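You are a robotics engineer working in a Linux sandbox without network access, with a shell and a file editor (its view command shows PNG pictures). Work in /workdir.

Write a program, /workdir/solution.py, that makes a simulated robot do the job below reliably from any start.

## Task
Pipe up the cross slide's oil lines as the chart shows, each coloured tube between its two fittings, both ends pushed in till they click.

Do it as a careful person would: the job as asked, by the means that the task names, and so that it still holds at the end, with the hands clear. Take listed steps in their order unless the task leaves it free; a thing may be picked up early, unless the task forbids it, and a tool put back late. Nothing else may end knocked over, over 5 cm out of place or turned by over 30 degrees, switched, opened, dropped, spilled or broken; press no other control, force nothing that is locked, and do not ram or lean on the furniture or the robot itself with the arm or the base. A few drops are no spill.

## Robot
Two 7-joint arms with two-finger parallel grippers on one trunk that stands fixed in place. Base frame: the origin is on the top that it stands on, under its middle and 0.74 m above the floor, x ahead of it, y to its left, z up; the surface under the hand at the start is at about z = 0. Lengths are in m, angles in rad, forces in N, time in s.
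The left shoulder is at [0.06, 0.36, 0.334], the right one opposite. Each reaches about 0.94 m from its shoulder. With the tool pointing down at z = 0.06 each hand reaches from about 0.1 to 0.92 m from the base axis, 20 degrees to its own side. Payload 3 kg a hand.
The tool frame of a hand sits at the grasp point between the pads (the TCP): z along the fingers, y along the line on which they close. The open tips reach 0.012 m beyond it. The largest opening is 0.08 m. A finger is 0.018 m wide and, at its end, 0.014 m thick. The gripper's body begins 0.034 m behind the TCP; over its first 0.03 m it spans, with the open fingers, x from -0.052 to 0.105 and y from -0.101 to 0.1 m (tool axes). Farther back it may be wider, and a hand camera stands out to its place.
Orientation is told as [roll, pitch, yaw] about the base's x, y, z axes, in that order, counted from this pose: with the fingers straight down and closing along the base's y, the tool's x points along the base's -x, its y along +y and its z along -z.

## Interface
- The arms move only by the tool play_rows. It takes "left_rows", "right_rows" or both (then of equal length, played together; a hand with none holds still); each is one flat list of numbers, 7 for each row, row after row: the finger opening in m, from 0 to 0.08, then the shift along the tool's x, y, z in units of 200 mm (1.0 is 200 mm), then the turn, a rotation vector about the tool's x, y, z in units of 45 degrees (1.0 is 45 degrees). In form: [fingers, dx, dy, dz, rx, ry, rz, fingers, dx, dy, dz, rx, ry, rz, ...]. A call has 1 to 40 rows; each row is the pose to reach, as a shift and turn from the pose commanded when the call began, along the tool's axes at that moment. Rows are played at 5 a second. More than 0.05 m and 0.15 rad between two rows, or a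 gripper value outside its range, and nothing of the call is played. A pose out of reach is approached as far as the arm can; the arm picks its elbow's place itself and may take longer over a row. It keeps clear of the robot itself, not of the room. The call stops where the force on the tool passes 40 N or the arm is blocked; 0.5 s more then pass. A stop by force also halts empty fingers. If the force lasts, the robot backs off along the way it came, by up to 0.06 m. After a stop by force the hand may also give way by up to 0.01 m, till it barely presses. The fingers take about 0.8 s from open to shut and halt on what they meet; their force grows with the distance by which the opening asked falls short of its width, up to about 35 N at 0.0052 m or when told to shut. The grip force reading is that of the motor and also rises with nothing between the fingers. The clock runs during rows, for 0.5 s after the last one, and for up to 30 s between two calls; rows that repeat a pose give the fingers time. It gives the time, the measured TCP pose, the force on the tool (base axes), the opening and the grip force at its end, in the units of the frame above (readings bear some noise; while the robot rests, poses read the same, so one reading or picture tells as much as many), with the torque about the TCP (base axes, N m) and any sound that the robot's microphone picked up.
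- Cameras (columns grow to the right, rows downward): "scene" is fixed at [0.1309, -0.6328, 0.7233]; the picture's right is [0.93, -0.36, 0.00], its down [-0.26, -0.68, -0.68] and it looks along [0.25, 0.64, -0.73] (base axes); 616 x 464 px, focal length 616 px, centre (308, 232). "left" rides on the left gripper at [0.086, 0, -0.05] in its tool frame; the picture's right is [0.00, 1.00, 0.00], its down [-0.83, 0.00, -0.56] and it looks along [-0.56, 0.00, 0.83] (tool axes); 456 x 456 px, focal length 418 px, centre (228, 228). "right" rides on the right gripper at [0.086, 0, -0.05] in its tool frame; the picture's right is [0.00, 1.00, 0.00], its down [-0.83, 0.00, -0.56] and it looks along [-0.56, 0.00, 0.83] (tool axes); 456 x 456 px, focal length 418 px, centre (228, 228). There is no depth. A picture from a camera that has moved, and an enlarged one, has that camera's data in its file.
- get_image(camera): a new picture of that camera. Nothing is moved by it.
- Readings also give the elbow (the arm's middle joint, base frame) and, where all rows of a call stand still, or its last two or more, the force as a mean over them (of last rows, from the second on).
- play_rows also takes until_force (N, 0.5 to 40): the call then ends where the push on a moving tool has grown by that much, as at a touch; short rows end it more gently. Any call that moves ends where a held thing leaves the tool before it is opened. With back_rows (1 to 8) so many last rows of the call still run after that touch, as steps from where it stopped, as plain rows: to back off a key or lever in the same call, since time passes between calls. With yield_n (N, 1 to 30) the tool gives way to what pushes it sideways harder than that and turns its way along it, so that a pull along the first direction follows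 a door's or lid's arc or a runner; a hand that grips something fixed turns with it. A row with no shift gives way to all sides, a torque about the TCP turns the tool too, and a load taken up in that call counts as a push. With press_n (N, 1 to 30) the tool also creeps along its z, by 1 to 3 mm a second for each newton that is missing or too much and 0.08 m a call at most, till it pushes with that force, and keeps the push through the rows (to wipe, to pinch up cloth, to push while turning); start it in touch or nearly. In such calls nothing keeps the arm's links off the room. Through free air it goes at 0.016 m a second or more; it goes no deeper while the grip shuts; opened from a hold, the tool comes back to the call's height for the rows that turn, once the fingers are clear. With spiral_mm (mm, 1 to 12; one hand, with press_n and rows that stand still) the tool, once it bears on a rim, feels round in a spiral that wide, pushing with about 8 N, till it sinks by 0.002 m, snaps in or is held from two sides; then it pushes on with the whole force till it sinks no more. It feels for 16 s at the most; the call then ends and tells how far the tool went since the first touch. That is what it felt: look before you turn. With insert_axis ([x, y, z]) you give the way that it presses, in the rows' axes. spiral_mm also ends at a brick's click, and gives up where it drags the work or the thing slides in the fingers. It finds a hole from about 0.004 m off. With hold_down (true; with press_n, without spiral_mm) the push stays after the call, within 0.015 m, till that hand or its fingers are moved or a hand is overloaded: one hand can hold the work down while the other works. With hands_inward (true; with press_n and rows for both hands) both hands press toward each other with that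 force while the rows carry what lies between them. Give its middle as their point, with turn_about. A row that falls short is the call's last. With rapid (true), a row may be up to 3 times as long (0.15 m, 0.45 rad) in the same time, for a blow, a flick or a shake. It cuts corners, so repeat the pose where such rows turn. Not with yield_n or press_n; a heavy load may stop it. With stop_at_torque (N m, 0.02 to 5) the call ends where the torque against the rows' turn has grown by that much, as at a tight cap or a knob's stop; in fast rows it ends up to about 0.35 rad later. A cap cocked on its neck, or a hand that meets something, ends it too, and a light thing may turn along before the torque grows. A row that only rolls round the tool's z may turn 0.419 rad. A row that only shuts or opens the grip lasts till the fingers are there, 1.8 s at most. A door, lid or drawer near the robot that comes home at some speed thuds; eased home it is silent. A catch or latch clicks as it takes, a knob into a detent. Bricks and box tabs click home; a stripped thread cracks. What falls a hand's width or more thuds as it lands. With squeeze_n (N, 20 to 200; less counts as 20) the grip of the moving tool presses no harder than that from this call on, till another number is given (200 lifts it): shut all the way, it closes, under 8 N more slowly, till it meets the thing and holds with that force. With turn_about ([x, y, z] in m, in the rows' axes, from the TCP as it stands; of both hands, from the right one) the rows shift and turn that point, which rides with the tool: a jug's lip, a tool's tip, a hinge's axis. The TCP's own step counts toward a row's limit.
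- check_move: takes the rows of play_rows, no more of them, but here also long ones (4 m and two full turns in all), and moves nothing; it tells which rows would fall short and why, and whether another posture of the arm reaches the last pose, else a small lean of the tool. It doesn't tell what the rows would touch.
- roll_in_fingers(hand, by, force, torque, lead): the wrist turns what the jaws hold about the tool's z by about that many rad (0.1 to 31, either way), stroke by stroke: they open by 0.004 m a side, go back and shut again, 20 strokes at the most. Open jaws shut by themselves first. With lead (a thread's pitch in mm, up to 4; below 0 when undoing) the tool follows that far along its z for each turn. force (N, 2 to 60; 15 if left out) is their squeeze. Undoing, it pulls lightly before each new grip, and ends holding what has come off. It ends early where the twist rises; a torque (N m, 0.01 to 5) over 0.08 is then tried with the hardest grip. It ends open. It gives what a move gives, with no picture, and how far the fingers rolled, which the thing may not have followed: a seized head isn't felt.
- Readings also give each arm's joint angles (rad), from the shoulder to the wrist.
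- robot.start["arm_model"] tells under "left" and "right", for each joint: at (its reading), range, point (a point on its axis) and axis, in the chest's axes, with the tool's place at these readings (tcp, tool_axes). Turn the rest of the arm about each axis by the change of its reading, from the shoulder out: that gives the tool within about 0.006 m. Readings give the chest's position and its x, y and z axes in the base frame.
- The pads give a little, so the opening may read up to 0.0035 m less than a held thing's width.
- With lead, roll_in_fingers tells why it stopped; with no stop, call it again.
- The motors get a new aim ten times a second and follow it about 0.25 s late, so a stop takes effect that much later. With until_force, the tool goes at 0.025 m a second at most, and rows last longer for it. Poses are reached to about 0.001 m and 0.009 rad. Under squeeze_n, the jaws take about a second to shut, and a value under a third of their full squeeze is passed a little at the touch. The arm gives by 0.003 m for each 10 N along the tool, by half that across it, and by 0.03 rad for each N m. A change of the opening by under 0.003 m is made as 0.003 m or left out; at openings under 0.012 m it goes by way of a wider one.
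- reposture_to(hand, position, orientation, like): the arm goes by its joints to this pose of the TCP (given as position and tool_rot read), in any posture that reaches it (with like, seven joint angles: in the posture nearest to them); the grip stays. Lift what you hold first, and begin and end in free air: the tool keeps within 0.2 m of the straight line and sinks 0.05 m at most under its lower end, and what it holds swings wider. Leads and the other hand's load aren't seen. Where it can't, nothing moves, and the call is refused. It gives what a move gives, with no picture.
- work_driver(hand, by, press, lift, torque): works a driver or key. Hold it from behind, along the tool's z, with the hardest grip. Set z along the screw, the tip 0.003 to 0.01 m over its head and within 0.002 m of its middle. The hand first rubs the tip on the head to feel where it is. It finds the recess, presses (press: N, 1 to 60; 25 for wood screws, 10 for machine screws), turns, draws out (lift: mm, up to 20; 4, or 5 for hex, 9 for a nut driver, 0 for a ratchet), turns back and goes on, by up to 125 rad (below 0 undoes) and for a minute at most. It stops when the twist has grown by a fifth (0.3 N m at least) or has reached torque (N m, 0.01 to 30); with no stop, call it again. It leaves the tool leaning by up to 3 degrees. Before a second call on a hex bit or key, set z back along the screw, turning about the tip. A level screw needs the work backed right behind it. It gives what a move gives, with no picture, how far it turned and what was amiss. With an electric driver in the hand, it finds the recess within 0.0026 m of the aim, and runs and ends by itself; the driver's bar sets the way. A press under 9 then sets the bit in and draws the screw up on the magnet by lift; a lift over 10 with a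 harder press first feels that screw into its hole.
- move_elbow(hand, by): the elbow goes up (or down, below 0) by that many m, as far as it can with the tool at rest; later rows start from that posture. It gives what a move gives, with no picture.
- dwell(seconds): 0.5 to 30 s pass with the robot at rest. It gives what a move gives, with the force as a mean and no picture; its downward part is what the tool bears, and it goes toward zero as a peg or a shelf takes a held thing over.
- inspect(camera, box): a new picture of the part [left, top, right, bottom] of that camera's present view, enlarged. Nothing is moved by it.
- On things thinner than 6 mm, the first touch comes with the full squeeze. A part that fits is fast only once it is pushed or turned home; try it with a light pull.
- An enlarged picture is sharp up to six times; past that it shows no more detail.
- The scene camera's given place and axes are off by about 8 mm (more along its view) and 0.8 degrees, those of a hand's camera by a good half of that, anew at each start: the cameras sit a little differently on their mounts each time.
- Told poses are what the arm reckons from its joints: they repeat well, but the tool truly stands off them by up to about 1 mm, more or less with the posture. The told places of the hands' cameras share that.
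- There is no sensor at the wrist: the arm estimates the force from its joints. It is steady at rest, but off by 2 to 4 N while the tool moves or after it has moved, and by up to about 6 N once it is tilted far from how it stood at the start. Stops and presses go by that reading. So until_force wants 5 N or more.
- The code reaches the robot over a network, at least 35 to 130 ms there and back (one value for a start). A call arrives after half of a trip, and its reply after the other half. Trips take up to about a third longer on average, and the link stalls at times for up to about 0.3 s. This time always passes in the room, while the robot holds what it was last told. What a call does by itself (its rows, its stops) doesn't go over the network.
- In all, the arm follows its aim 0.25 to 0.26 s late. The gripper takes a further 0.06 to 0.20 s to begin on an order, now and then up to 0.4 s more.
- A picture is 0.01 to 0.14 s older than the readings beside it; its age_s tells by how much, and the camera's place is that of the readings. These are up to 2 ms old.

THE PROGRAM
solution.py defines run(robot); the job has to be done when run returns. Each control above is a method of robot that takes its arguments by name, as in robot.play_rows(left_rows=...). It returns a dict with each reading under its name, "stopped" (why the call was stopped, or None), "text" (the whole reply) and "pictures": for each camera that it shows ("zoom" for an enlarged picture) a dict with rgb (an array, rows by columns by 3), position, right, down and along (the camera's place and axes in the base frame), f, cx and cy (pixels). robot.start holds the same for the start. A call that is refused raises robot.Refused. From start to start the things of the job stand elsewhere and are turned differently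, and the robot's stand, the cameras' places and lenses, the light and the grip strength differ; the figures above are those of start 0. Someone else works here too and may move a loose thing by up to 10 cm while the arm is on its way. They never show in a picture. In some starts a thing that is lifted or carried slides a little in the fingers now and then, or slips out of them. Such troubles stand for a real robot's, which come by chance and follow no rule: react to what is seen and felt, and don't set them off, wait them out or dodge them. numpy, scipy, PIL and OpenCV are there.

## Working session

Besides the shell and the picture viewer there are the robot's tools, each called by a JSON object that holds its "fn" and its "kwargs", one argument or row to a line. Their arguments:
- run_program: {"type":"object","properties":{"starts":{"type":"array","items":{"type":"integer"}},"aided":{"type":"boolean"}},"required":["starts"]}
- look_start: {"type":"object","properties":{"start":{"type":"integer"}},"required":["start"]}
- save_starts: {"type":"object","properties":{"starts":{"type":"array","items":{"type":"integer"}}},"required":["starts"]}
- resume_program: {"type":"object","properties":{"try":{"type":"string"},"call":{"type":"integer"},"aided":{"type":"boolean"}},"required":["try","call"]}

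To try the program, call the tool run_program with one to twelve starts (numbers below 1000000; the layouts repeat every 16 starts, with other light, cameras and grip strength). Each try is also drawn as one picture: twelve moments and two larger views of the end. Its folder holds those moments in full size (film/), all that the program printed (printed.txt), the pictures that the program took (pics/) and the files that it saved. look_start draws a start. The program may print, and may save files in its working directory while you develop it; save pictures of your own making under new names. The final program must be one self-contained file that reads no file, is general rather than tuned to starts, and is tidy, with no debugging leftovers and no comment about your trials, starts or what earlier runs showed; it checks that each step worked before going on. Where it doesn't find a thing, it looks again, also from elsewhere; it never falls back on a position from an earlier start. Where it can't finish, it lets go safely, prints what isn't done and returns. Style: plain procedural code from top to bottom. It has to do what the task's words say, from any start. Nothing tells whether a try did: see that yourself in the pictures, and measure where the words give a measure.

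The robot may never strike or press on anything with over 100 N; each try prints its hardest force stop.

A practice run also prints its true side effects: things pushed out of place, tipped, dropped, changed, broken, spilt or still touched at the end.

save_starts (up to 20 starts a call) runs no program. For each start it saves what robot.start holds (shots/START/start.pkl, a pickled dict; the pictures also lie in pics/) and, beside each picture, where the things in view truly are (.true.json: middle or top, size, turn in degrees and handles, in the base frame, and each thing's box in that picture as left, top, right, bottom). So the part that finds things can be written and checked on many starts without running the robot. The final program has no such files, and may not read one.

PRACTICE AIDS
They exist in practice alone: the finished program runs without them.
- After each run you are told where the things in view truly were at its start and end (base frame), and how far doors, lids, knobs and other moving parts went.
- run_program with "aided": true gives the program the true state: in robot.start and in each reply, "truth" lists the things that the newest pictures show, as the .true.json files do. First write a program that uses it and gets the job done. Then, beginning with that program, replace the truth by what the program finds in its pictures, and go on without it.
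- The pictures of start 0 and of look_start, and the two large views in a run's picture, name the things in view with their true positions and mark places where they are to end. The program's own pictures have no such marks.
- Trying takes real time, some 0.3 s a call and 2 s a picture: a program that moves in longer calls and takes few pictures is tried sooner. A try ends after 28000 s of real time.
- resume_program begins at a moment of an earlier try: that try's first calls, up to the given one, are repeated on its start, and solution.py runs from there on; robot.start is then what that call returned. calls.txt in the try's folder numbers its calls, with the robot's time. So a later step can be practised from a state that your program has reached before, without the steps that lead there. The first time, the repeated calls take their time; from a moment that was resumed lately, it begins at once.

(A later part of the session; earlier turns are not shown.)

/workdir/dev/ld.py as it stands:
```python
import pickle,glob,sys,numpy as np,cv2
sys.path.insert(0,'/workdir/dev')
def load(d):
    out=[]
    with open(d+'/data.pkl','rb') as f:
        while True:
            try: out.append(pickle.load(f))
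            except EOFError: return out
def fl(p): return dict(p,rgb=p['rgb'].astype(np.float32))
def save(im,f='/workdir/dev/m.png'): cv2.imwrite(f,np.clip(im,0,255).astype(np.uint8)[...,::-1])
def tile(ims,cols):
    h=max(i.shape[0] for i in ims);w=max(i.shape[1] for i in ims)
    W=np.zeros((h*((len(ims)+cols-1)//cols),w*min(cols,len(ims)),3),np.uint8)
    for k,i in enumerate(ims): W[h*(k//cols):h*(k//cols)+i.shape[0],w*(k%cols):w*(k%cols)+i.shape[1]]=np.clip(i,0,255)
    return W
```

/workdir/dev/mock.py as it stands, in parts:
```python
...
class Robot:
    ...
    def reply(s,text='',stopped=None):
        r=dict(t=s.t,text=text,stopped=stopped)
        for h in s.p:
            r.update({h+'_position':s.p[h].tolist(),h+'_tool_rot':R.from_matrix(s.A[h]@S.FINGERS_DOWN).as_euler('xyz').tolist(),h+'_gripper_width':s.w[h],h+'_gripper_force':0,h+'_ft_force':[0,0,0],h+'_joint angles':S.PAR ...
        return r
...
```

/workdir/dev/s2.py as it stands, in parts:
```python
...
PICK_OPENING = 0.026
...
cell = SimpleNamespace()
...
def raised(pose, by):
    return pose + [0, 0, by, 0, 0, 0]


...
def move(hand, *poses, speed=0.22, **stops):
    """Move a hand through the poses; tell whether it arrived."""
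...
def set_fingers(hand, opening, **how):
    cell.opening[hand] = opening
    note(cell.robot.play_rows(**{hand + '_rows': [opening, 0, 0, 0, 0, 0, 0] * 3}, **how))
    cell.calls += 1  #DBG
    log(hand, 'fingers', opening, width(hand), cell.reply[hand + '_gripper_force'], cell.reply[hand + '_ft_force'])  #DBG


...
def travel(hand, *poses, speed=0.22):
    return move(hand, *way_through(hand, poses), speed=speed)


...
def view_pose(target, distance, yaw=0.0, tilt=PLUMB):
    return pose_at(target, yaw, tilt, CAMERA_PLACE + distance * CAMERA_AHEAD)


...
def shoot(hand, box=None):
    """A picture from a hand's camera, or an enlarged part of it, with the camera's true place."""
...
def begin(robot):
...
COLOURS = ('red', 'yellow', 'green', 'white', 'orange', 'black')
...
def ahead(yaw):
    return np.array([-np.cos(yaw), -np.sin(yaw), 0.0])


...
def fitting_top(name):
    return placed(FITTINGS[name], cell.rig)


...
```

View /workdir/runs/040_start110/film.png

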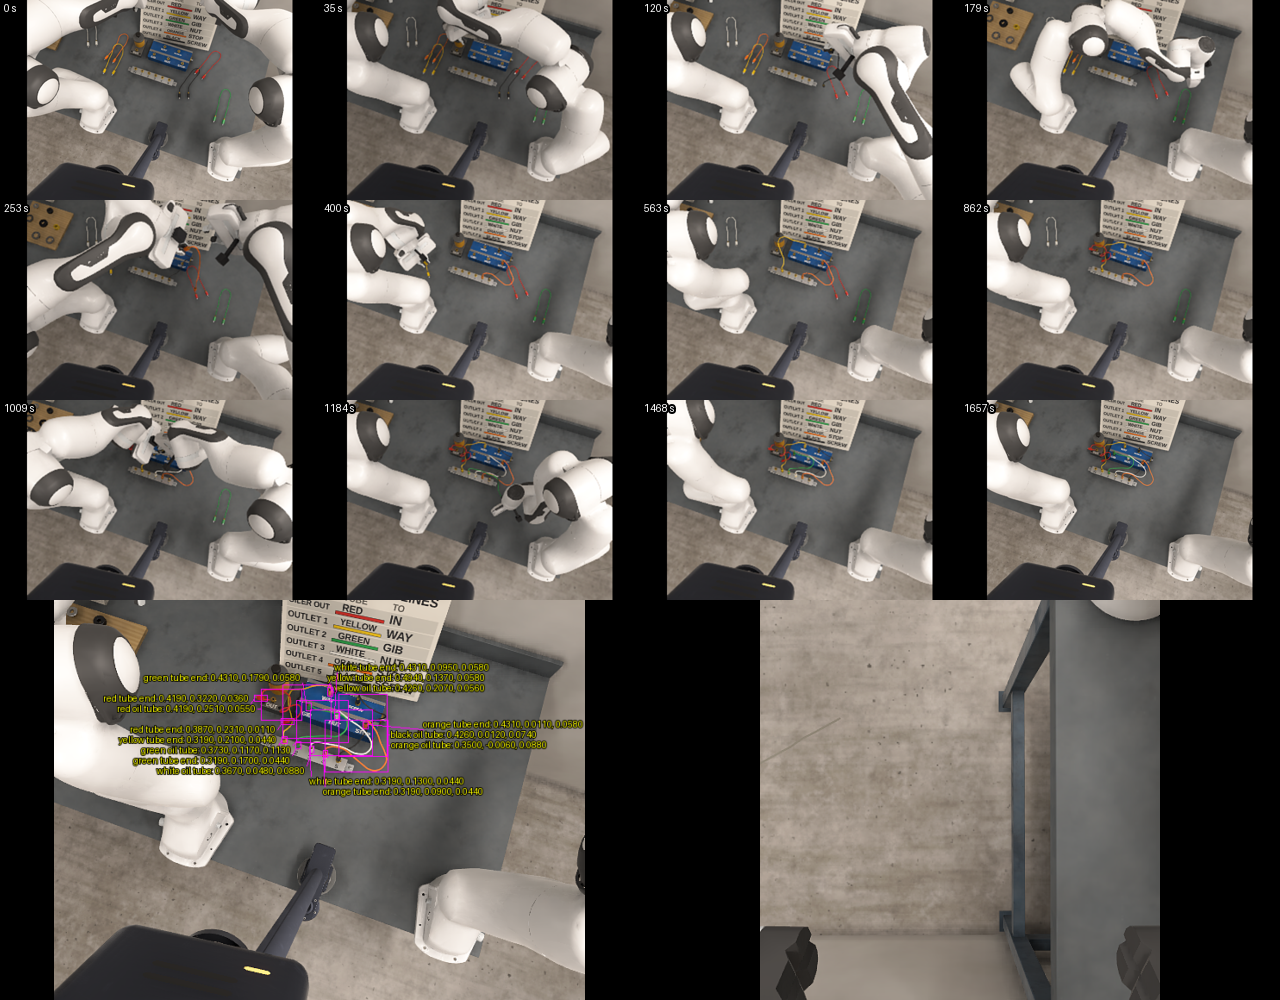

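```bash
cd /workdir/runs/040_start110; awk '$2>800 && $2<1130' calls.txt | awk '{printf "%s:%s:%s  ", $1,$2,substr($4,1,6)} END{print ""}'; ls pics | sed -n '1,8p'; ls pics | grep png | awk 'NR>100 && NR<200' | tr '\n' ' '
```

```text
362:800.4:play_r  363:801.6:play_r  364:804.7:play_r  365:806.3:play_r  366:807.7:play_r  367:810.1:play_r  368:812.3:play_r  369:812.4:inspec  370:812.4:inspec  371:812.5:inspec  372:812.6:inspec  373:812.6:inspec  374:812.7:inspec  375:812.8:inspec  376:814.8:play_r  377:814.8:inspec  378:814.9:inspec  379:815.0:inspec  380:815.0:inspec  381:815.1:inspec  382:815.2:inspec  383:815.2:inspec  384:818.4:play_r  385:822.8:play_r  386:822.9:inspec  387:822.9:inspec  388:823.0:inspec  389:823.1:inspec  390:823.1:inspec  391:823.2:inspec  392:823.3:inspec  393:825.3:play_r  394:825.3:inspec  395:825.4:inspec  396:825.5:inspec  397:825.5:inspec  398:825.6:inspec  399:825.7:inspec  400:825.8:inspec  401:833.8:play_r  402:836.2:play_r  403:836.2:get_im  404:839.9:play_r  405:840.0:get_im  406:844.2:play_r  407:844.3:get_im  408:849.8:play_r  409:849.9:get_im  410:853.2:play_r  411:855.8:play_r  412:855.9:get_im  413:862.4:play_r  414:864.8:play_r  415:864.8:get_im  416:871.6:play_r  417:871.7:get_im  418:879.3:play_r  419:879.4:get_im  420:885.5:play_r  421:888.0:play_r  422:888.1:get_im  423:894.7:play_r  424:896.1:play_r  425:896.1:get_im  426:899.2:play_r  427:899.3:inspec  428:902.4:play_r  429:902.5:check_  430:904.6:play_r  431:906.8:play_r  432:908.6:play_r  433:909.8:play_r  434:911.7:play_r  435:918.9:play_r  436:922.9:play_r  437:925.5:play_r  438:927.2:play_r  439:929.4:play_r  440:931.2:play_r  441:935.6:play_r  442:939.9:play_r  443:944.5:play_r  444:945.7:play_r  445:947.9:play_r  446:949.7:play_r  447:953.3:play_r  448:954.7:play_r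  449:956.1:play_r  450:957.6:play_r  451:960.0:play_r  452:961.8:play_r  453:964.9:play_r  454:965.0:get_im  455:969.2:play_r  456:974.0:play_r  457:974.0:inspec  458:979.4:play_r  459:983.4:play_r  460:983.4:check_  461:986.2:play_r  462:988.4:play_r  463:990.1:play_r  464:991.3:play_r  465:993.3:play_r  466:998.2:play_r  467:1000.4:play_r  468:1004.8:play_r  469:1007.4:play_r  470:1008.9:play_r  471:1010.3:play_r  472:1012.1:play_r  473:1016.9:play_r  474:1019.3:repost  475:1021.7:play_r  476:1023.8:play_r  477:1025.8:play_r  478:1029.6:play_r  479:1031.0:play_r  480:1032.3:play_r  481:1033.9:play_r  482:1036.3:play_r  483:1038.1:play_r  484:1041.4:play_r  485:1041.5:get_im  486:1045.2:play_r  487:1051.0:play_r  488:1051.1:inspec  489:1053.7:play_r  490:1053.7:check_  491:1056.9:play_r  492:1059.1:play_r  493:1061.0:play_r  494:1062.2:play_r  495:1064.2:play_r  496:1070.4:play_r  497:1073.5:play_r  498:1074.9:play_r  499:1076.7:play_r  500:1078.0:play_r  501:1079.4:play_r  502:1081.2:play_r  503:1086.2:play_r  504:1088.5:play_r  505:1090.9:play_r  506:1091.0:get_im  507:1094.4:play_r  508:1099.8:play_r  509:1099.8:inspec  510:1105.2:play_r  511:1107.2:play_r  512:1107.2:check_  513:1109.4:play_r  514:1111.6:play_r  515:1113.5:play_r  516:1114.7:play_r  517:1116.7:play_r  518:1122.8:play_r  519:1126.7:play_r  520:1129.3:play_r  
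000_left.json
000_left.png
000_right.json
000_right.png
000_scene.json
000_scene.png
005_left.json
005_left.png
444_zoom.png 445_zoom.png 446_zoom.png 447_zoom.png 450_left.png 452_left.png 454_left.png 456_left.png 459_right.png 463_left.png 465_left.png 467_left.png 470_right.png 473_left.png 475_zoom.png 504_right.png 507_zoom.png 536_right.png 539_zoom.png 558_right.png 561_zoom.png 591_right.png 593_zoom.png 620_zoom.png 621_zoom.png 622_zoom.png 623_zoom.png 624_zoom.png 625_zoom.png 626_zoom.png 627_zoom.png 628_zoom.png 629_zoom.png 631_zoom.png 632_zoom.png 633_zoom.png 634_zoom.png 635_zoom.png 636_zoom.png 637_zoom.png 638_zoom.png 639_zoom.png 640_zoom.png 643_zoom.png 644_zoom.png 645_zoom.png 646_zoom.png 647_zoom.png 648_zoom.png 649_zoom.png 650_zoom.png 651_zoom.png 652_zoom.png 655_zoom.png 656_zoom.png 657_zoom.png 658_zoom.png 659_zoom.png 660_zoom.png 661_zoom.png 662_zoom.png 663_zoom.png 664_zoom.png 667_left.png 669_left.png 671_left.png 673_left.png 676_right.png 679_left.png 681_left.png 683_left.png 686_right.png 689_zoom.png 690_zoom.png 691_zoom.png 692_zoom.png 693_zoom.png 694_zoom.png 695_zoom.png 696_zoom.png 697_zoom.png 698_zoom.png 700_zoom.png 701_zoom.png 702_zoom.png 703_zoom.png 704_zoom.png 705_zoom.png 706_zoom.png 707_zoom.png 708_zoom.png 709_zoom.png 712_zoom.png 713_zoom.png 714_zoom.png 715_zoom.png 716_zoom.png 717_zoom.png 718_zoom.png 
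```

```bash
cd /workdir/dev; cat mkres.py; cat build.sh; cat lg.sh; cat t23.py
```

```text
import sys,subprocess,re
from ld import *
D={}
for name in sys.argv[2:]:
    run,call=name.split(':'); call=int(call)
    e=[e for e in load('/workdir/runs/'+run) if e['tag']=='rig'][0]
    t=[float(l.split()[1]) for l in open(f'/workdir/runs/{run}/calls.txt') if l.split()[0]==str(call)][0]
    seats={};colour=None;last=None
    for l in open(f'/workdir/runs/{run}/log.txt'):
        if int(l[1:].split()[0])>call: break
        if '=====' in l: colour=l.split()[3]
        m=re.search(r'\] (left|right) to (\[[^\]]*\])',l)
        if m: last=(m[1],eval(m[2])[3])
        if ' PRESS ' in l and 'snap' in l: seats[l.split()[3]]=(colour,*last)
    D[t]=dict(run=run,call=call,rig=e['rig'].tolist(),mount={h: v.tolist() for h, v in e['mount'].items()},seats=seats)
head=f'''

LIMIT = 99999
STATES = {D}
def restore(robot):
    begin(robot)
    s = STATES[min(STATES, key=lambda t: abs(t - robot.start['t']))]
    cell.calls = s['call']
    cell.rig = np.array(s['rig'])
    cell.mount = {{h: np.array(v) for h, v in s['mount'].items()}}
    cell.seated = {{n: SimpleNamespace(colour=c, hand=h, yaw=y, lift=0.0, misses=0, pushed_again=False) for n, (c, h, y) in s['seats'].items()}}
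    cell.lines = {{'red': ('OUT', 'IN'), 'yellow': ('1', 'WAY'), 'green': ('2', 'GIB'), 'white': ('3', 'NUT'), 'orange': ('4', 'STOP'), 'black': ('5', 'SCREW')}}
    cell.partner = {{a: b for ends in cell.lines.values() for a, b in (ends, ends[::-1])}}
    cell.places = {{c: cell.rig[:3] for c in COLOURS}}
    cell.colour = 'red'
    return s['run']
def truth(colour, hand):
    r = cell.robot.get_image(camera=hand)
    return [t['centre'] for t in r.get('truth', []) if t['name'] == colour + ' tube end']
'''
open('er.py','w').write(head+open(sys.argv[1]).read())
subprocess.run(['./build.sh','er.py'])
print(D)
#!/bin/bash
cd /workdir/dev; cat src.py part2.py chart.py part3.py ${1:-e0.py} > ../solution.py; cp ../solution.py s2.py; python -c "import s2"
#!/bin/bash
# compact log view: drops uneventful moves unless a third argument is given
python3 - "$@" <<'P'
import sys,re
w=int(sys.argv[2]) if len(sys.argv)>2 else 200
for l in open(sys.argv[1]+'/log.txt'):
    m=re.search(r' miss (\[[^\]]*\])',l)
    if m and len(sys.argv)<4:
        e=eval(m.group(1));F=eval(re.search(r' F (\[[^\]]*\])',l).group(1))
        if max(map(abs,e[:3]))<6 and max(map(abs,e[3:]))<50 and 'heard' not in l and 'stopped' not in l and max(map(abs,F))<8: continue
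    if ' scene ' in l and len(sys.argv)<4: continue
    l=re.sub(r'(\.[0-9]{3})[0-9]+',r'\1',l.strip()).replace(', ',',').replace('0.','.').replace('np.float64','').replace('the force on the tool changed by as much as until_force','UF')
    print(l[:w])
P
from ld import *
L=load(sys.argv[1]); lo,hi=map(int,sys.argv[2].split('-'))
P=[e for e in L if lo<=e['call']<=hi and 'pic' in e]
print([(e['tag'],e['call']) for e in P])
save(tile([e['pic']['rgb'] for e in P],4))
```

```bash
cd /workdir/runs/040_start110; ls pics | grep png | awk 'NR<=100' | tr '\n' ' '; echo; awk '$2>500 && $2<810' calls.txt | awk '{printf "%s:%s:%s  ", $1,$2,substr($4,1,6)} END{print ""}'; cat pics/450_left.json
```

```text
000_left.png 000_right.png 000_scene.png 005_left.png 008_left.png 010_left.png 013_left.png 015_left.png 019_right.png 022_right.png 024_right.png 027_right.png 029_right.png 032_right.png 034_right.png 038_left.png 040_left.png 043_left.png 045_zoom.png 080_right.png 084_zoom.png 1000_zoom.png 118_left.png 120_zoom.png 151_right.png 155_zoom.png 188_left.png 190_zoom.png 209_left.png 211_zoom.png 240_right.png 242_zoom.png 270_left.png 274_zoom.png 303_left.png 305_zoom.png 334_zoom.png 335_zoom.png 336_zoom.png 337_zoom.png 338_zoom.png 339_zoom.png 340_zoom.png 341_zoom.png 343_zoom.png 344_zoom.png 345_zoom.png 346_zoom.png 347_zoom.png 348_zoom.png 349_zoom.png 350_zoom.png 354_zoom.png 355_zoom.png 356_zoom.png 357_zoom.png 358_zoom.png 359_zoom.png 360_zoom.png 361_zoom.png 363_zoom.png 364_zoom.png 365_zoom.png 366_zoom.png 367_zoom.png 368_zoom.png 369_zoom.png 370_zoom.png 372_left.png 374_zoom.png 384_left.png 386_zoom.png 397_left.png 400_left.png 402_left.png 404_left.png 415_zoom.png 416_zoom.png 417_zoom.png 418_zoom.png 419_zoom.png 420_zoom.png 421_zoom.png 423_zoom.png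 425_zoom.png 426_zoom.png 427_zoom.png 428_zoom.png 429_zoom.png 430_zoom.png 433_zoom.png 434_zoom.png 435_zoom.png 436_zoom.png 437_zoom.png 438_zoom.png 439_zoom.png 441_zoom.png 442_zoom.png 443_zoom.png 
206:500.7:play_r  207:500.8:check_  208:503.5:play_r  209:505.7:play_r  210:507.7:play_r  211:508.9:play_r  212:510.8:play_r  213:515.0:play_r  214:518.4:play_r  215:520.9:play_r  216:522.5:play_r  217:524.8:play_r  218:526.5:play_r  219:531.3:play_r  220:535.6:repost  221:538.0:play_r  222:540.1:play_r  223:542.1:play_r  224:546.2:play_r  225:547.6:play_r  226:549.0:play_r  227:550.7:play_r  228:553.1:play_r  229:554.9:play_r  230:557.4:play_r  231:557.6:get_im  232:563.3:play_r  233:567.0:play_r  234:567.1:inspec  235:570.5:play_r  236:570.5:check_  237:572.7:play_r  238:574.9:play_r  239:576.8:play_r  240:578.0:play_r  241:580.0:play_r  242:585.4:play_r  243:589.5:play_r  244:592.1:play_r  245:593.6:play_r  246:595.0:play_r  247:596.8:play_r  248:601.3:play_r  249:607.1:play_r  250:611.9:play_r  251:613.0:play_r  252:615.2:play_r  253:617.4:play_r  254:621.0:play_r  255:622.4:play_r  256:623.7:play_r  257:625.3:play_r  258:627.7:play_r  259:629.5:play_r  260:632.5:play_r  261:632.6:get_im  262:635.5:play_r  263:635.6:inspec  264:640.2:play_r  265:640.3:check_  266:642.4:play_r  267:644.6:play_r  268:646.6:play_r  269:647.8:play_r  270:649.7:play_r  271:653.9:play_r  272:658.7:play_r  273:661.2:play_r  274:662.8:play_r  275:664.2:play_r  276:666.0:play_r  277:670.7:play_r  278:672.7:repost  279:675.1:play_r  280:677.2:play_r  281:679.2:play_r  282:682.6:play_r  283:684.0:play_r  284:685.4:play_r  285:686.7:play_r  286:689.3:play_r  287:691.3:play_r  288:693.0:play_r  289:695.8:play_r  290:695.9:inspec  291:695.9:inspec  292:696.0:inspec  293:696.1:inspec  294:696.1:inspec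  295:696.2:inspec  296:696.3:inspec  297:696.4:inspec  298:698.3:play_r  299:698.4:inspec  300:698.5:inspec  301:698.5:inspec  302:698.6:inspec  303:698.7:inspec  304:698.8:inspec  305:698.8:inspec  306:698.9:inspec  307:703.5:play_r  308:705.8:repost  309:708.8:play_r  310:708.8:inspec  311:708.9:inspec  312:709.0:inspec  313:709.0:inspec  314:709.1:inspec  315:709.2:inspec  316:709.2:inspec  317:709.3:inspec  318:711.3:play_r  319:711.4:inspec  320:711.4:inspec  321:711.5:inspec  322:711.6:inspec  323:711.6:inspec  324:711.7:inspec  325:711.8:inspec  326:711.8:inspec  327:719.0:play_r  328:719.0:get_im  329:723.0:play_r  330:723.0:inspec  331:728.1:play_r  332:728.2:check_  333:731.0:play_r  334:733.4:play_r  335:735.4:play_r  336:736.8:play_r  337:738.7:play_r  338:743.1:play_r  339:743.1:get_im  340:746.3:play_r  341:746.3:inspec  342:751.9:play_r  343:751.9:check_  344:755.1:play_r  345:757.3:play_r  346:759.5:play_r  347:760.6:play_r  348:762.6:play_r  349:764.0:play_r  350:765.8:play_r  351:770.7:play_r  352:770.8:get_im  353:774.1:play_r  354:774.2:get_im  355:777.7:play_r  356:777.8:get_im  357:781.7:play_r  358:781.8:get_im  359:787.6:play_r  360:790.6:play_r  361:793.6:play_r  362:800.4:play_r  363:801.6:play_r  364:804.7:play_r  365:806.3:play_r  366:807.7:play_r  
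{"position": [0.3824, 0.2814, 0.4513], "right": [-0.0029, 1.0, -0.0013], "down": [1.0, 0.0029, -0.0056], "along": [-0.0056, -0.0014, -1.0], "f": 418.2, "cx": 228.0, "cy": 228.0, "age_s": 0.05}
```

```bash
cd /workdir/runs/040_start110; cat > /workdir/dev/tl.py <<'E'
import sys
from PIL import Image, ImageDraw
d=sys.argv[1]; names=sys.argv[3:]; cols=int(sys.argv[2]); S=1400//cols
rows=(len(names)+cols-1)//cols
im=Image.new('RGB',(cols*S,rows*S))
import glob
for i,n in enumerate(names):
    f=glob.glob(f'{d}/pics/{n}_*.png')[0]
    p=Image.open(f).convert('RGB').resize((S,S))
    ImageDraw.Draw(p).text((4,4),f.split('/')[-1],fill='yellow')
    im.paste(p,((i%cols)*S,(i//cols)*S))
im.save('/workdir/dev/m.png')
E
python3 /workdir/dev/tl.py . 4 240 242 270 274 303 305 372 374 384 386 397 400
```

```text
(no output)
```

View /workdir/dev/m.png

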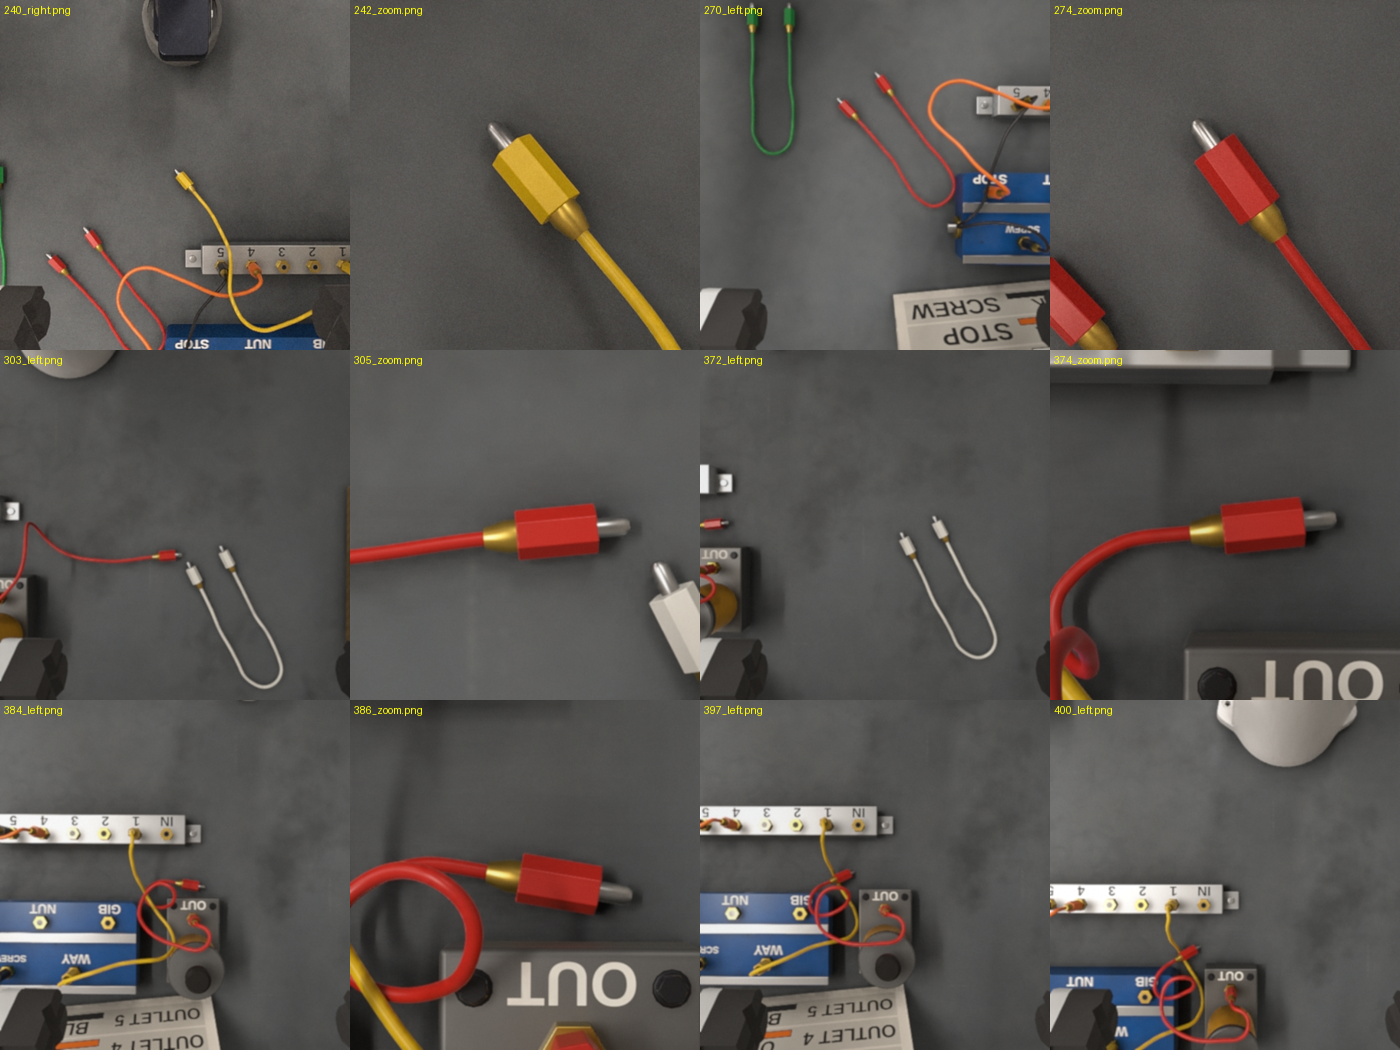

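```bash
cd /workdir/runs/040_start110; python3 /workdir/dev/tl.py . 4 340 341 349 350 360 361 369 370 402 404 450 452 454 456 463 465
```

```text
(no output)
```

View /workdir/dev/m.png

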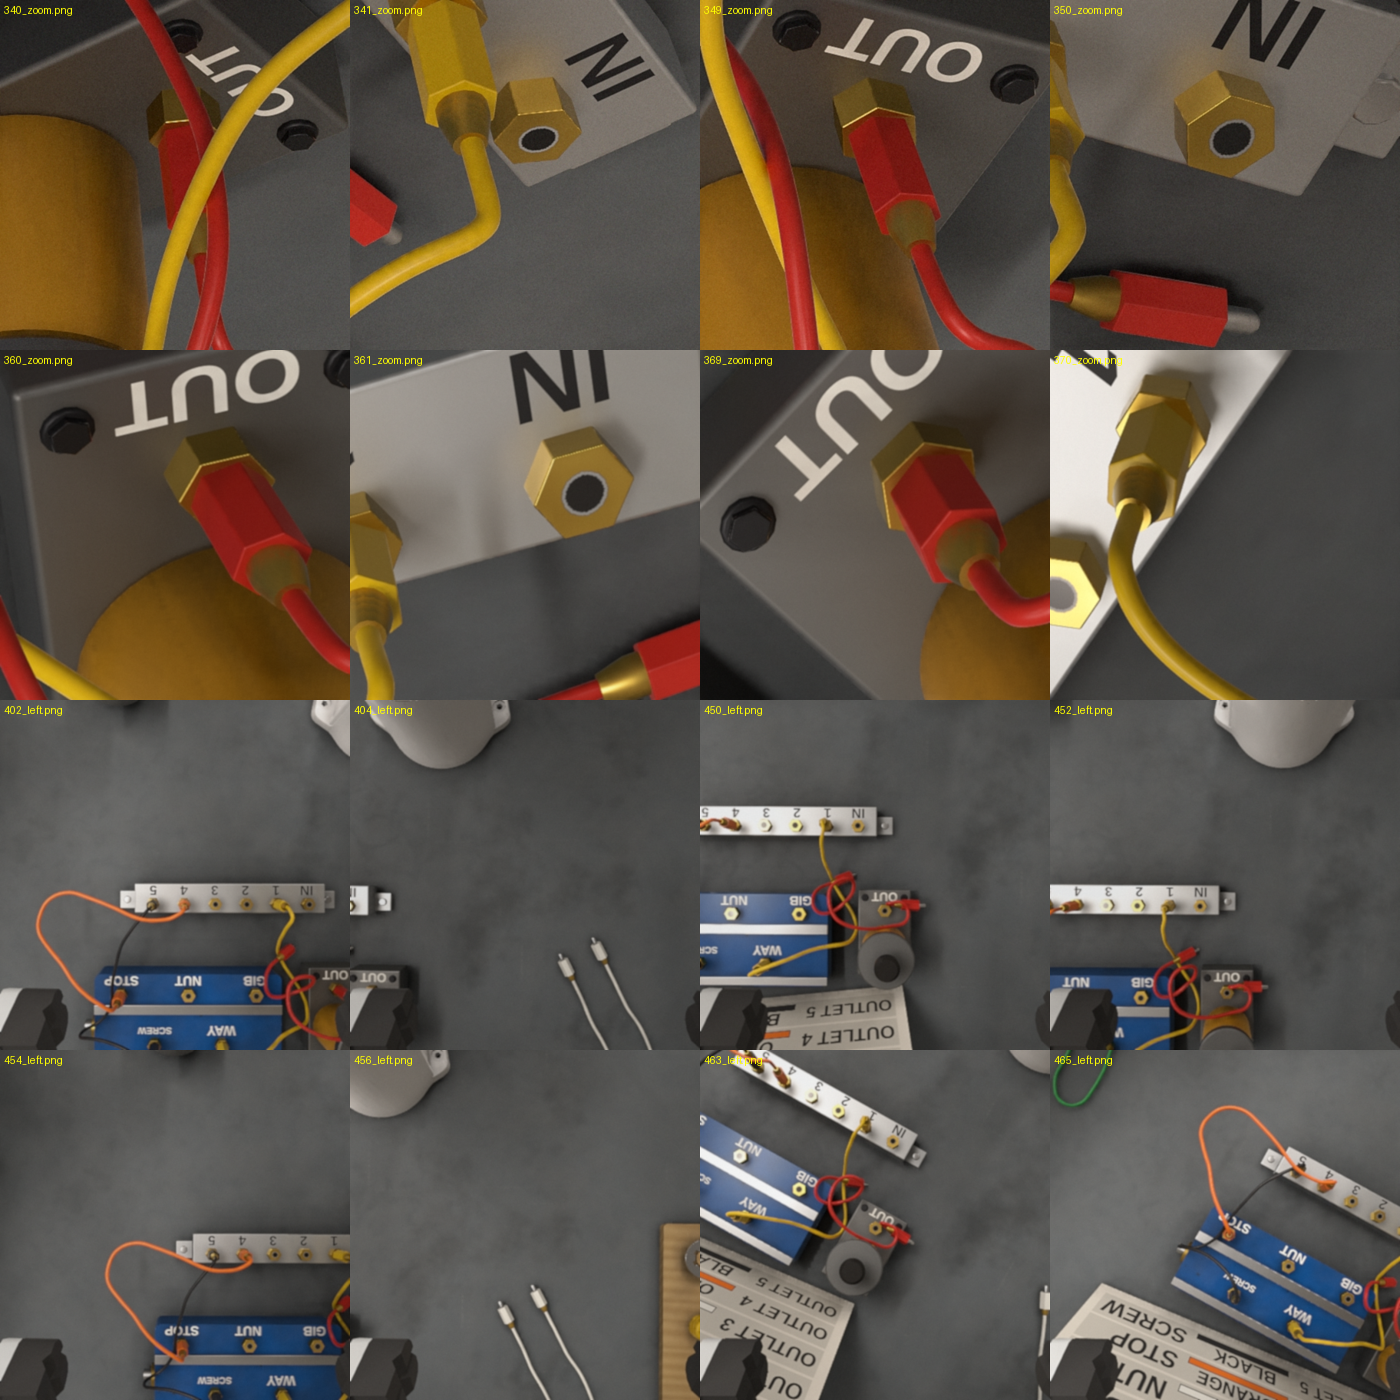

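```bash
cd /workdir/dev; cat er.py | tail -60; grep -n 'DBG' src.py part2.py chart.py part3.py | head -70; cat strip.py
```

```text
LIMIT = 99999
STATES = {217.5: {'run': '035_start91', 'call': 93, 'rig': [0.3194501154240225, 0.05010325463870401, -3.888978737874616e-05, 8.89352572055722e-05], 'mount': {'left': [0.0012433271470347607, -0.002466890443563449, 0.002730467129707726, 0.0021358952105597646, 0.005374594208316989, 0.001969066956856412], 'right': [-0.003495328827487242, 0.0020698595800845722, -0.003698907982802631, 0.005386886536523186, -0.002832357431570713, -0.00953388514391532]}, 'seats': {'OUT': (None, 'left', -0.35), 'IN': (None, 'right', 0.0)}}, 207.7: {'run': '035_start75', 'call': 92, 'rig': [0.31925848668277507, 0.04955211322859321, -2.5675272380822538e-05, 0.003816705515905248], 'mount': {'left': [-0.0036336937985037834, 0.002762402238247757, -0.005415047162141921, 0.006279365956191142, -0.0018048698228397466, 0.0005769579614895195], 'right': [-0.0011293297491289302, 0.0009363766412052725, -0.0034176160908372297, -0.011572005940024572, -8.748898953751127e-05, 0.0008788617766437449]}, 'seats': {'OUT': (None, 'left', -0.35), 'IN': (None, 'right', 0.0)}}}
def restore(robot):
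    begin(robot)
    s = STATES[min(STATES, key=lambda t: abs(t - robot.start['t']))]
    cell.calls = s['call']
    cell.rig = np.array(s['rig'])
    cell.mount = {h: np.array(v) for h, v in s['mount'].items()}
    cell.seated = {n: SimpleNamespace(colour=c, hand=h, yaw=y, lift=0.0, misses=0, pushed_again=False) for n, (c, h, y) in s['seats'].items()}
    cell.lines = {'red': ('OUT', 'IN'), 'yellow': ('1', 'WAY'), 'green': ('2', 'GIB'), 'white': ('3', 'NUT'), 'orange': ('4', 'STOP'), 'black': ('5', 'SCREW')}
    cell.partner = {a: b for ends in cell.lines.values() for a, b in (ends, ends[::-1])}
    cell.places = {c: cell.rig[:3] for c in COLOURS}
    cell.colour = 'red'
    return s['run']
def truth(colour, hand):
    r = cell.robot.get_image(camera=hand)
    return [t['centre'] for t in r.get('truth', []) if t['name'] == colour + ' tube end']
def run(robot):
    restore(robot)
    cell.opening['right'] = 0.0
    cell.seated['1'] = cell.seated['OUT']
    release('right', 'IN')
    print(cell.popped)
src.py:18:import pickle, time  #DBG
src.py:19:def log(*a):  #DBG
src.py:20:    with open('log.txt', 'a') as f:  #DBG
src.py:21:        print(f'[{cell.calls} {cell.reply.get("t", 0):.0f}]', *[np.round(x, 4).tolist() if isinstance(x, (np.ndarray, float, np.floating)) else x for x in a], file=f)  #DBG
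src.py:22:def keep(tag, **data):  #DBG
src.py:23:    with open('data.pkl', 'ab') as f:  #DBG
src.py:24:        pickle.dump(dict(data, tag=tag, call=cell.calls), f)  #DBG
src.py:25:def snap(tag):  #DBG
src.py:26:    r = cell.robot.get_image(camera='scene'); cell.calls += 1; log('scene', tag, [t['centre'] for t in r.get('truth', []) if t['name'] == cell.colour + ' tube end'], cell.pose[cell.busy or 'left'][:4])  #DBG
src.py:27:def small(p):  #DBG
src.py:28:    return dict(p, rgb=p['rgb'].astype(np.uint8))  #DBG
src.py:124:        cell.calls += 1  #DBG
src.py:128:    miss = cell.pose[hand] - poses[-1]  #DBG
src.py:129:    log(hand, 'to', poses[-1][:5], 'miss', np.round(miss * 1000).astype(int).tolist(), 'q', np.round(cell.reply[hand + '_joint angles'], 2), 'F', np.round(cell.reply[hand + '_ft_force'], 1), 'w', cell.reply[hand + '_gripper_width'], (cell.reply['stopped'] or '')[:90], [l for l in cell.reply['text'].split('\n') if not l.startswith(('left_', 'right_', 'chest', 't:', 'truth', 'stopped')) and 'joints allow' not in l] or '')  #DBG
src.py:136:    cell.calls += 1  #DBG
src.py:137:    log(hand, 'fingers', opening, width(hand), cell.reply[hand + '_gripper_force'], cell.reply[hand + '_ft_force'])  #DBG
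src.py:211:    cell.calls += 1  #DBG
src.py:212:    if 'fall short' in text: log('UNREACHABLE', len(poses), text[:200])  #DBG
src.py:240:        cell.calls += 1  #DBG
src.py:242:        log(hand, 'repostured', np.round(cell.reply[hand + '_joint angles'], 2), cell.pose[hand], cell.reply['stopped'])  #DBG
src.py:265:    cell.calls += 1  #DBG
src.py:362:    log('rig', cell.rig, 'mount', np.round(fit.x[4:] * 1000, 1), [len(v[1]) for v in views], 'rms', float(np.sqrt(np.mean(fit.fun[:-13] ** 2))))  #DBG
src.py:363:    keep('rig', rig=cell.rig, mount=cell.mount, views=[(dict(v[0], rgb=v[0]['rgb'].astype(np.uint8)), *v[1:]) for v in views])  #DBG
src.py:369:    cell.calls = 0  #DBG
chart.py:69:    cell.chart_debug = (np.round(tables[first][rows, colours], 2), np.round(matches, 2), [word_ink(first + row) for row in range(6)])  #DBG
chart.py:83:            keep('chart', pic=small(picture))  #DBG
part3.py:35:    keep('look', pic=small(picture), colour=colour, clutter=cell.clutter)  #DBG
part3.py:43:    log('see', colour, score.__name__, [(np.round(p.point[:2], 3).tolist(), round(float(np.degrees(wrap(p.yaw)))), round(p.score, 2)) for p in finds[:4]])  #DBG
part3.py:90:    keep('study', pic=small(picture), plugs=[SimpleNamespace(point=p.point, yaw=p.yaw, score=p.score) for p in plugs], plug=plug)  #DBG
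part3.py:91:    log('study', [(p.colour, np.round(p.point[:2], 4).tolist(), round(float(np.degrees(wrap(p.yaw)))), round(p.score, 2)) for p in plugs], [(t['centre'], (t['yaw'] + 90)) for t in cell.reply.get('truth', []) if t['name'] == plug.colour + ' tube end'])  #DBG
part3.py:179:            log('grasp', hand, np.round(grasp, 3), pose[:5], 'hind', hindrance(find, grasp), 'room', hand_clearance(pose), 'reach', low_margin(hand, pose))  #DBG
part3.py:264:        spot.why = np.round([reach, low_margin(carrier, carrying(spot)), clutter.query(lane)[0].min(), room, distance, turn, drawback(spot)], 3).tolist()  #DBG
part3.py:274:    log('spot', spot.point[:2], round(float(np.degrees(wrap(spot.yaw)))), spot.why)  #DBG
part3.py:300:    snap('put')  #DBG
part3.py:318:    snap('hang')  #DBG
part3.py:321:    snap('laid')  #DBG
part3.py:349:    keep('fromQ', pic=small(shoot(taker, [108, 170, 348, 410])))  #DBG
part3.py:392:    cell.calls += 1  #DBG
part3.py:399:    touch = (cell.pose[hand] - seating_pose(fitting, yaw, 0))[2]  #DBG
part3.py:401:    log('PRESS', fitting, round(touch * 1000, 1), [l.replace('tool went since the first touch', '')[:60] for l in cell.reply['text'].split('\n') if not l.startswith(('left_', 'right_', 'chest', 't:', 'truth')) and 'allow' not in l and 'it sank and' not in l], np.round((cell.pose[hand] - seating_pose(fitting, yaw, -0.01))[:3] * 1000, 1), width(hand))  #DBG
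part3.py:443:        keep('hover', pic=small(shoot(hand, [128, 240, 328, 440])), pose=cell.pose[hand], fitting=fitting)  #DBG
part3.py:446:            snap('seated')  #DBG
part3.py:448:        keep('failed', pic=small(shoot(hand, [128, 240, 328, 440])), pose=cell.pose[hand], fitting=fitting)  #DBG
part3.py:470:        cell.calls += 1; log('REGRIP', fitting, width(hand), cell.reply[hand + '_gripper_force'], cell.reply[hand + '_ft_force'], cell.reply['stopped'], np.round((cell.pose[hand] - grip) * 1000))  #DBG
part3.py:520:    print('home' + fitting, end=' '); log('=====', seat.colour, 'HOME', fitting)  #DBG
part3.py:589:        keep('whole', pic=small(shoot(hand)), truth=cell.reply.get('truth'))  #DBG
part3.py:592:    keep('check', pics={n: [small(p) for p in v] for n, v in pictures.items()}, seated={n: s.colour for n, s in cell.seated.items()}, rig=cell.rig, truth=cell.reply.get('truth'))  #DBG
part3.py:594:    log('CHECK', ' '.join(f'{n}:{s[0]:.2f}/{s[1] * 1000:.1f}' for n, s in states.items()))  #DBG
part3.py:595:    print('check', *[f'{n}:{s[0]:.2f}/{s[1] * 1000:.1f}' for n, s in states.items() if s[0] < 0.3 or s[1] > 0.0012], end='; ')  #DBG
part3.py:672:        cell.colour = colour; log('=====', colour, empty[0])  #DBG
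part3.py:674:            print(colour[0] + '??', end=' ')  #DBG
part3.py:676:        print(colour[0] + empty[0] + '-+'[empty[0] in cell.seated] + str(round(cell.reply['t'])) + 'pop' * cell.popped, end=' ')  #DBG
part3.py:690:    if lines != {'red': ('OUT', 'IN'), 'yellow': ('1', 'WAY'), 'green': ('2', 'GIB'), 'white': ('3', 'NUT'), 'orange': ('4', 'STOP'), 'black': ('5', 'SCREW')}: print('CHART', lines)  #DBG
part3.py:703:        if not undone: break  #DBG
part3.py:704:        if cell.reply['t'] > PATIENCE + 100: break  #DBG
import re, ast, sys
lines = [l for l in open('/workdir/dev/s2.py').read().split('\n') if not l.rstrip().endswith('#DBG')]
text = '\n'.join(lines)
text = re.sub(r'\n{4,}', '\n\n\n', text)
open('/workdir/dev/final.py', 'w').write(text)
tree = ast.parse(text)
names = [n.id for n in ast.walk(tree) if isinstance(n, ast.Name) and isinstance(n.ctx, ast.Load)]
defs = [n.name for n in ast.walk(tree) if isinstance(n, ast.FunctionDef)]
stores = {n.id for n in ast.walk(tree) if isinstance(n, ast.Name) and isinstance(n.ctx, ast.Store)}
imports = [a.asname or a.name for n in ast.walk(tree) if isinstance(n, (ast.Import, ast.ImportFrom)) for a in n.names]
print('unused', [d for d in [*defs, *stores, *imports] if d not in names])
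import builtins
args = {a.arg for n in ast.walk(tree) if isinstance(n, ast.arguments) for a in [*n.args, *n.kwonlyargs, n.vararg, n.kwarg] if a}
exc = {n.name for n in ast.walk(tree) if isinstance(n, ast.ExceptHandler)}
print('undefined', {n for n in names if n not in {*defs, *stores, *imports, *args, *exc} and not hasattr(builtins, n)})
for f in ast.walk(tree):
    if isinstance(f, ast.FunctionDef):
        loads = {n.id for n in ast.walk(f) if isinstance(n, ast.Name) and isinstance(n.ctx, ast.Load)}
        un = [a.arg for a in f.args.args if a.arg not in loads] + [n.id for n in ast.walk(f) if isinstance(n, ast.Name) and isinstance(n.ctx, ast.Store) and n.id not in loads and n.id != '_']
        if un: print('in', f.name, un)
L = text.split('\n')
print(len(L), 'lines;', sum(len(l) > 120 for l in L), 'over 120;', sum(len(l) > 130 for l in L), 'over 130; max', max(map(len, L)))
```

```bash
cd /workdir/dev; cat > x1.py <<'E'

def restore(robot, rig, seats):
    begin(robot)
    cell.rig = np.array(rig)
    cell.seated = {n: SimpleNamespace(colour=c, hand=h, yaw=y, lift=0.0, misses=0, pushed_again=False) for n, (c, h, y) in seats.items()}
    cell.lines = {'red': ('OUT', 'IN'), 'yellow': ('1', 'WAY'), 'green': ('2', 'GIB'), 'white': ('3', 'NUT'), 'orange': ('4', 'STOP'), 'black': ('5', 'SCREW')}
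    cell.partner = {a: b for ends in cell.lines.values() for a, b in (ends, ends[::-1])}
    cell.places = {c: cell.rig[:3] for c in COLOURS}
    cell.colour = 'red'
def run(robot):
    restore(robot, [0.3192, 0.15, 0, 0], {'OUT': ('red', 'left', -0.35), '1': ('yellow', 'left', 0), 'WAY': ('yellow', 'left', 0)})
    print(robot.start['text'][-600:])
    print(cell.pose)
    cell.opening['right'] = 0.0
    top = fitting_top('IN')
    travel('left', view_pose(top + (0.03, 0, 0.05), 0.30, -1.3, -0.55), speed=0.2)
    def see(tag):
        print(tag, np.round(cell.reply['right_ft_force'], 1), cell.popped)
        shoot('left', [78, 78, 378, 378])
    see('start')
    hand, fitting = 'right', 'IN'
    set_fingers(hand, PICK_OPENING); see('open')
    here = cell.pose[hand]
    move(hand, raised(here, 0.02), speed=0.1); see('up')
    set_fingers(hand, 0.04); see('wide')
    sway = np.r_[0.018 * ahead(here[3]), 0, 0, 0]
    move(hand, raised(here + sway, 0.03), speed=0.04); see('sway1')
    move(hand, raised(here - sway, 0.04), speed=0.04); see('sway2')
    for h in (0.05, 0.06, 0.07, 0.08, 0.1, 0.12):
        move(hand, raised(here, h), speed=0.05); see(h)
E
./build.sh x1.py
```

```text
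(no output)
```

{"fn": "resume_program", "kwargs": {
  "try": "040_start110",
  "call": 282,
  "aided": true
}}

```text
start 110: the program ran to its end; ended at 703 s after 24 calls; force stops 0; side effects: none; picture: runs/041_start110/film.png
truly, at the start (base frame, m): red oil tube middle [0.518, -0.14, 0.003]; red tube end middle [0.427, -0.08, 0.006], turned -110.0 degrees; red tube end middle [0.41, -0.127, 0.006], turned -110.0 degrees; yellow oil tube middle [0.365, 0.397, 0.003]; yellow tube end middle [0.255, 0.421, 0.006], turned -88.0 degrees; yellow tube end middle [0.263, 0.369, 0.006], turned -96.0 degrees; green oil tube middle [0.305, -0.276, 0.003]; green tube end middle [0.199, -0.252, 0.006], turned -89.0 degrees; green tube end middle [0.199, -0.302, 0.006], turned -89.0 degrees; white oil tube middle [0.483, 0.606, 0.003]; white tube end middle [0.377, 0.58, 0.006], turned -63.0 degrees; white tube end middle [0.4, 0.535, 0.006], turned -63.0 degrees; orange oil tube middle [0.439, 0.4, 0.004]; orange tube end middle [0.336, 0.443, 0.007], turned -108.0 degrees; orange tube end middle [0.332, 0.393, 0.006], turned -99.0 degrees; black oil tube middle [0.37, -0.06, 0.003]
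truly, at the end (base frame, m): red oil tube middle [0.399, 0.244, 0.096]; red tube end middle [0.427, 0.285, 0.05], turned -19.0 degrees; red tube end middle [0.306, 0.234, 0.038], turned 21.0 degrees; yellow oil tube middle [0.425, 0.212, 0.107]; yellow tube end middle [0.494, 0.137, 0.058], turned 121.0 degrees; yellow tube end middle [0.319, 0.209, 0.044], turned 57.0 degrees; green oil tube middle [0.305, -0.276, 0.003]; green tube end middle [0.199, -0.252, 0.006], turned -89.0 degrees; green tube end middle [0.199, -0.302, 0.006], turned -89.0 degrees; white oil tube middle [0.483, 0.606, 0.003]; orange oil tube middle [0.349, -0.006, 0.089]; orange tube end middle [0.431, 0.011, 0.058], turned 120.0 degrees; orange tube end middle [0.319, 0.09, 0.044], turned -123.0 degrees; black oil tube middle [0.427, 0.012, 0.074]; black tube end middle [0.319, 0.05, 0.044], turned -122.0 degrees; black tube end middle [0.494, 0.053, 0.058], turned -180.0 degrees
.44, -0.51, 10.94]
right_ft_torque: [-0.01, -0.19, -0.17]
right_gripper_width: 0.0111
right_gripper_force: 34.9
right_joint angles: [1.237, 0.733, -0.072, 1.742, 0.08, 0.672, 1.122]
right_elbow: [0.1549, -0.1042, 0.5141]
right joints allow a turn about the tool's z of: [1.222, -5.411]
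the right tool went since the first touch: [-0.0002, -0.0002, -0.0069]
chest position: [-0.0002, -0.0001, 0.334]
chest axes: [[1.0, 0.0, 0.0], [0.0, 1.0, 0.0], [0.0, 0.0, 1.0]]
heard: snap
stopped in row 5 (right hand): it sank and bears again, or is held from two sides; the commanded pose is now the measured one
{'left': array([ 0.4005    ,  0.58      ,  0.3806    ,  0.00112929,  0.60000093,
       -0.00165067]), 'right': array([ 0.3176    ,  0.2501    ,  0.0558    , -0.001992  ,  0.00400001,
       -0.00199998])}
start [-0.4 -0.2  1.1] False
open [-0.3  0.7  1.6] False
up [ 1.3 -0.1 -0.7] False
wide [ 1.5  0.8 -1.2] False
sway1 [ 2.1  2.2 -4.1] False
sway2 [-2.2  1.3 -2.2] False
0.05 [  3.1   3.2 -12.8] False
0.06 [ 0.1  0.1 -0.5] True
0.07 [-0.4  0.8 -0.2] True
0.08 [-1.3 -0.8  0.8] True
0.1 [ 0.4  0.1 -1.3] True
0.12 [-0.7  1.6  0.7] True
```

```bash
cd /workdir/runs/041_start110; ls pics | grep png | tr '\n' ' '; python3 /workdir/dev/tl.py . 4 $(ls pics | grep zoom.png | sed 's/_.*//' | head -12)
```

```text
328_zoom.png 330_zoom.png 332_zoom.png 334_zoom.png 336_zoom.png 339_zoom.png 341_zoom.png 343_zoom.png 345_zoom.png 347_zoom.png 349_zoom.png 351_zoom.png 
```

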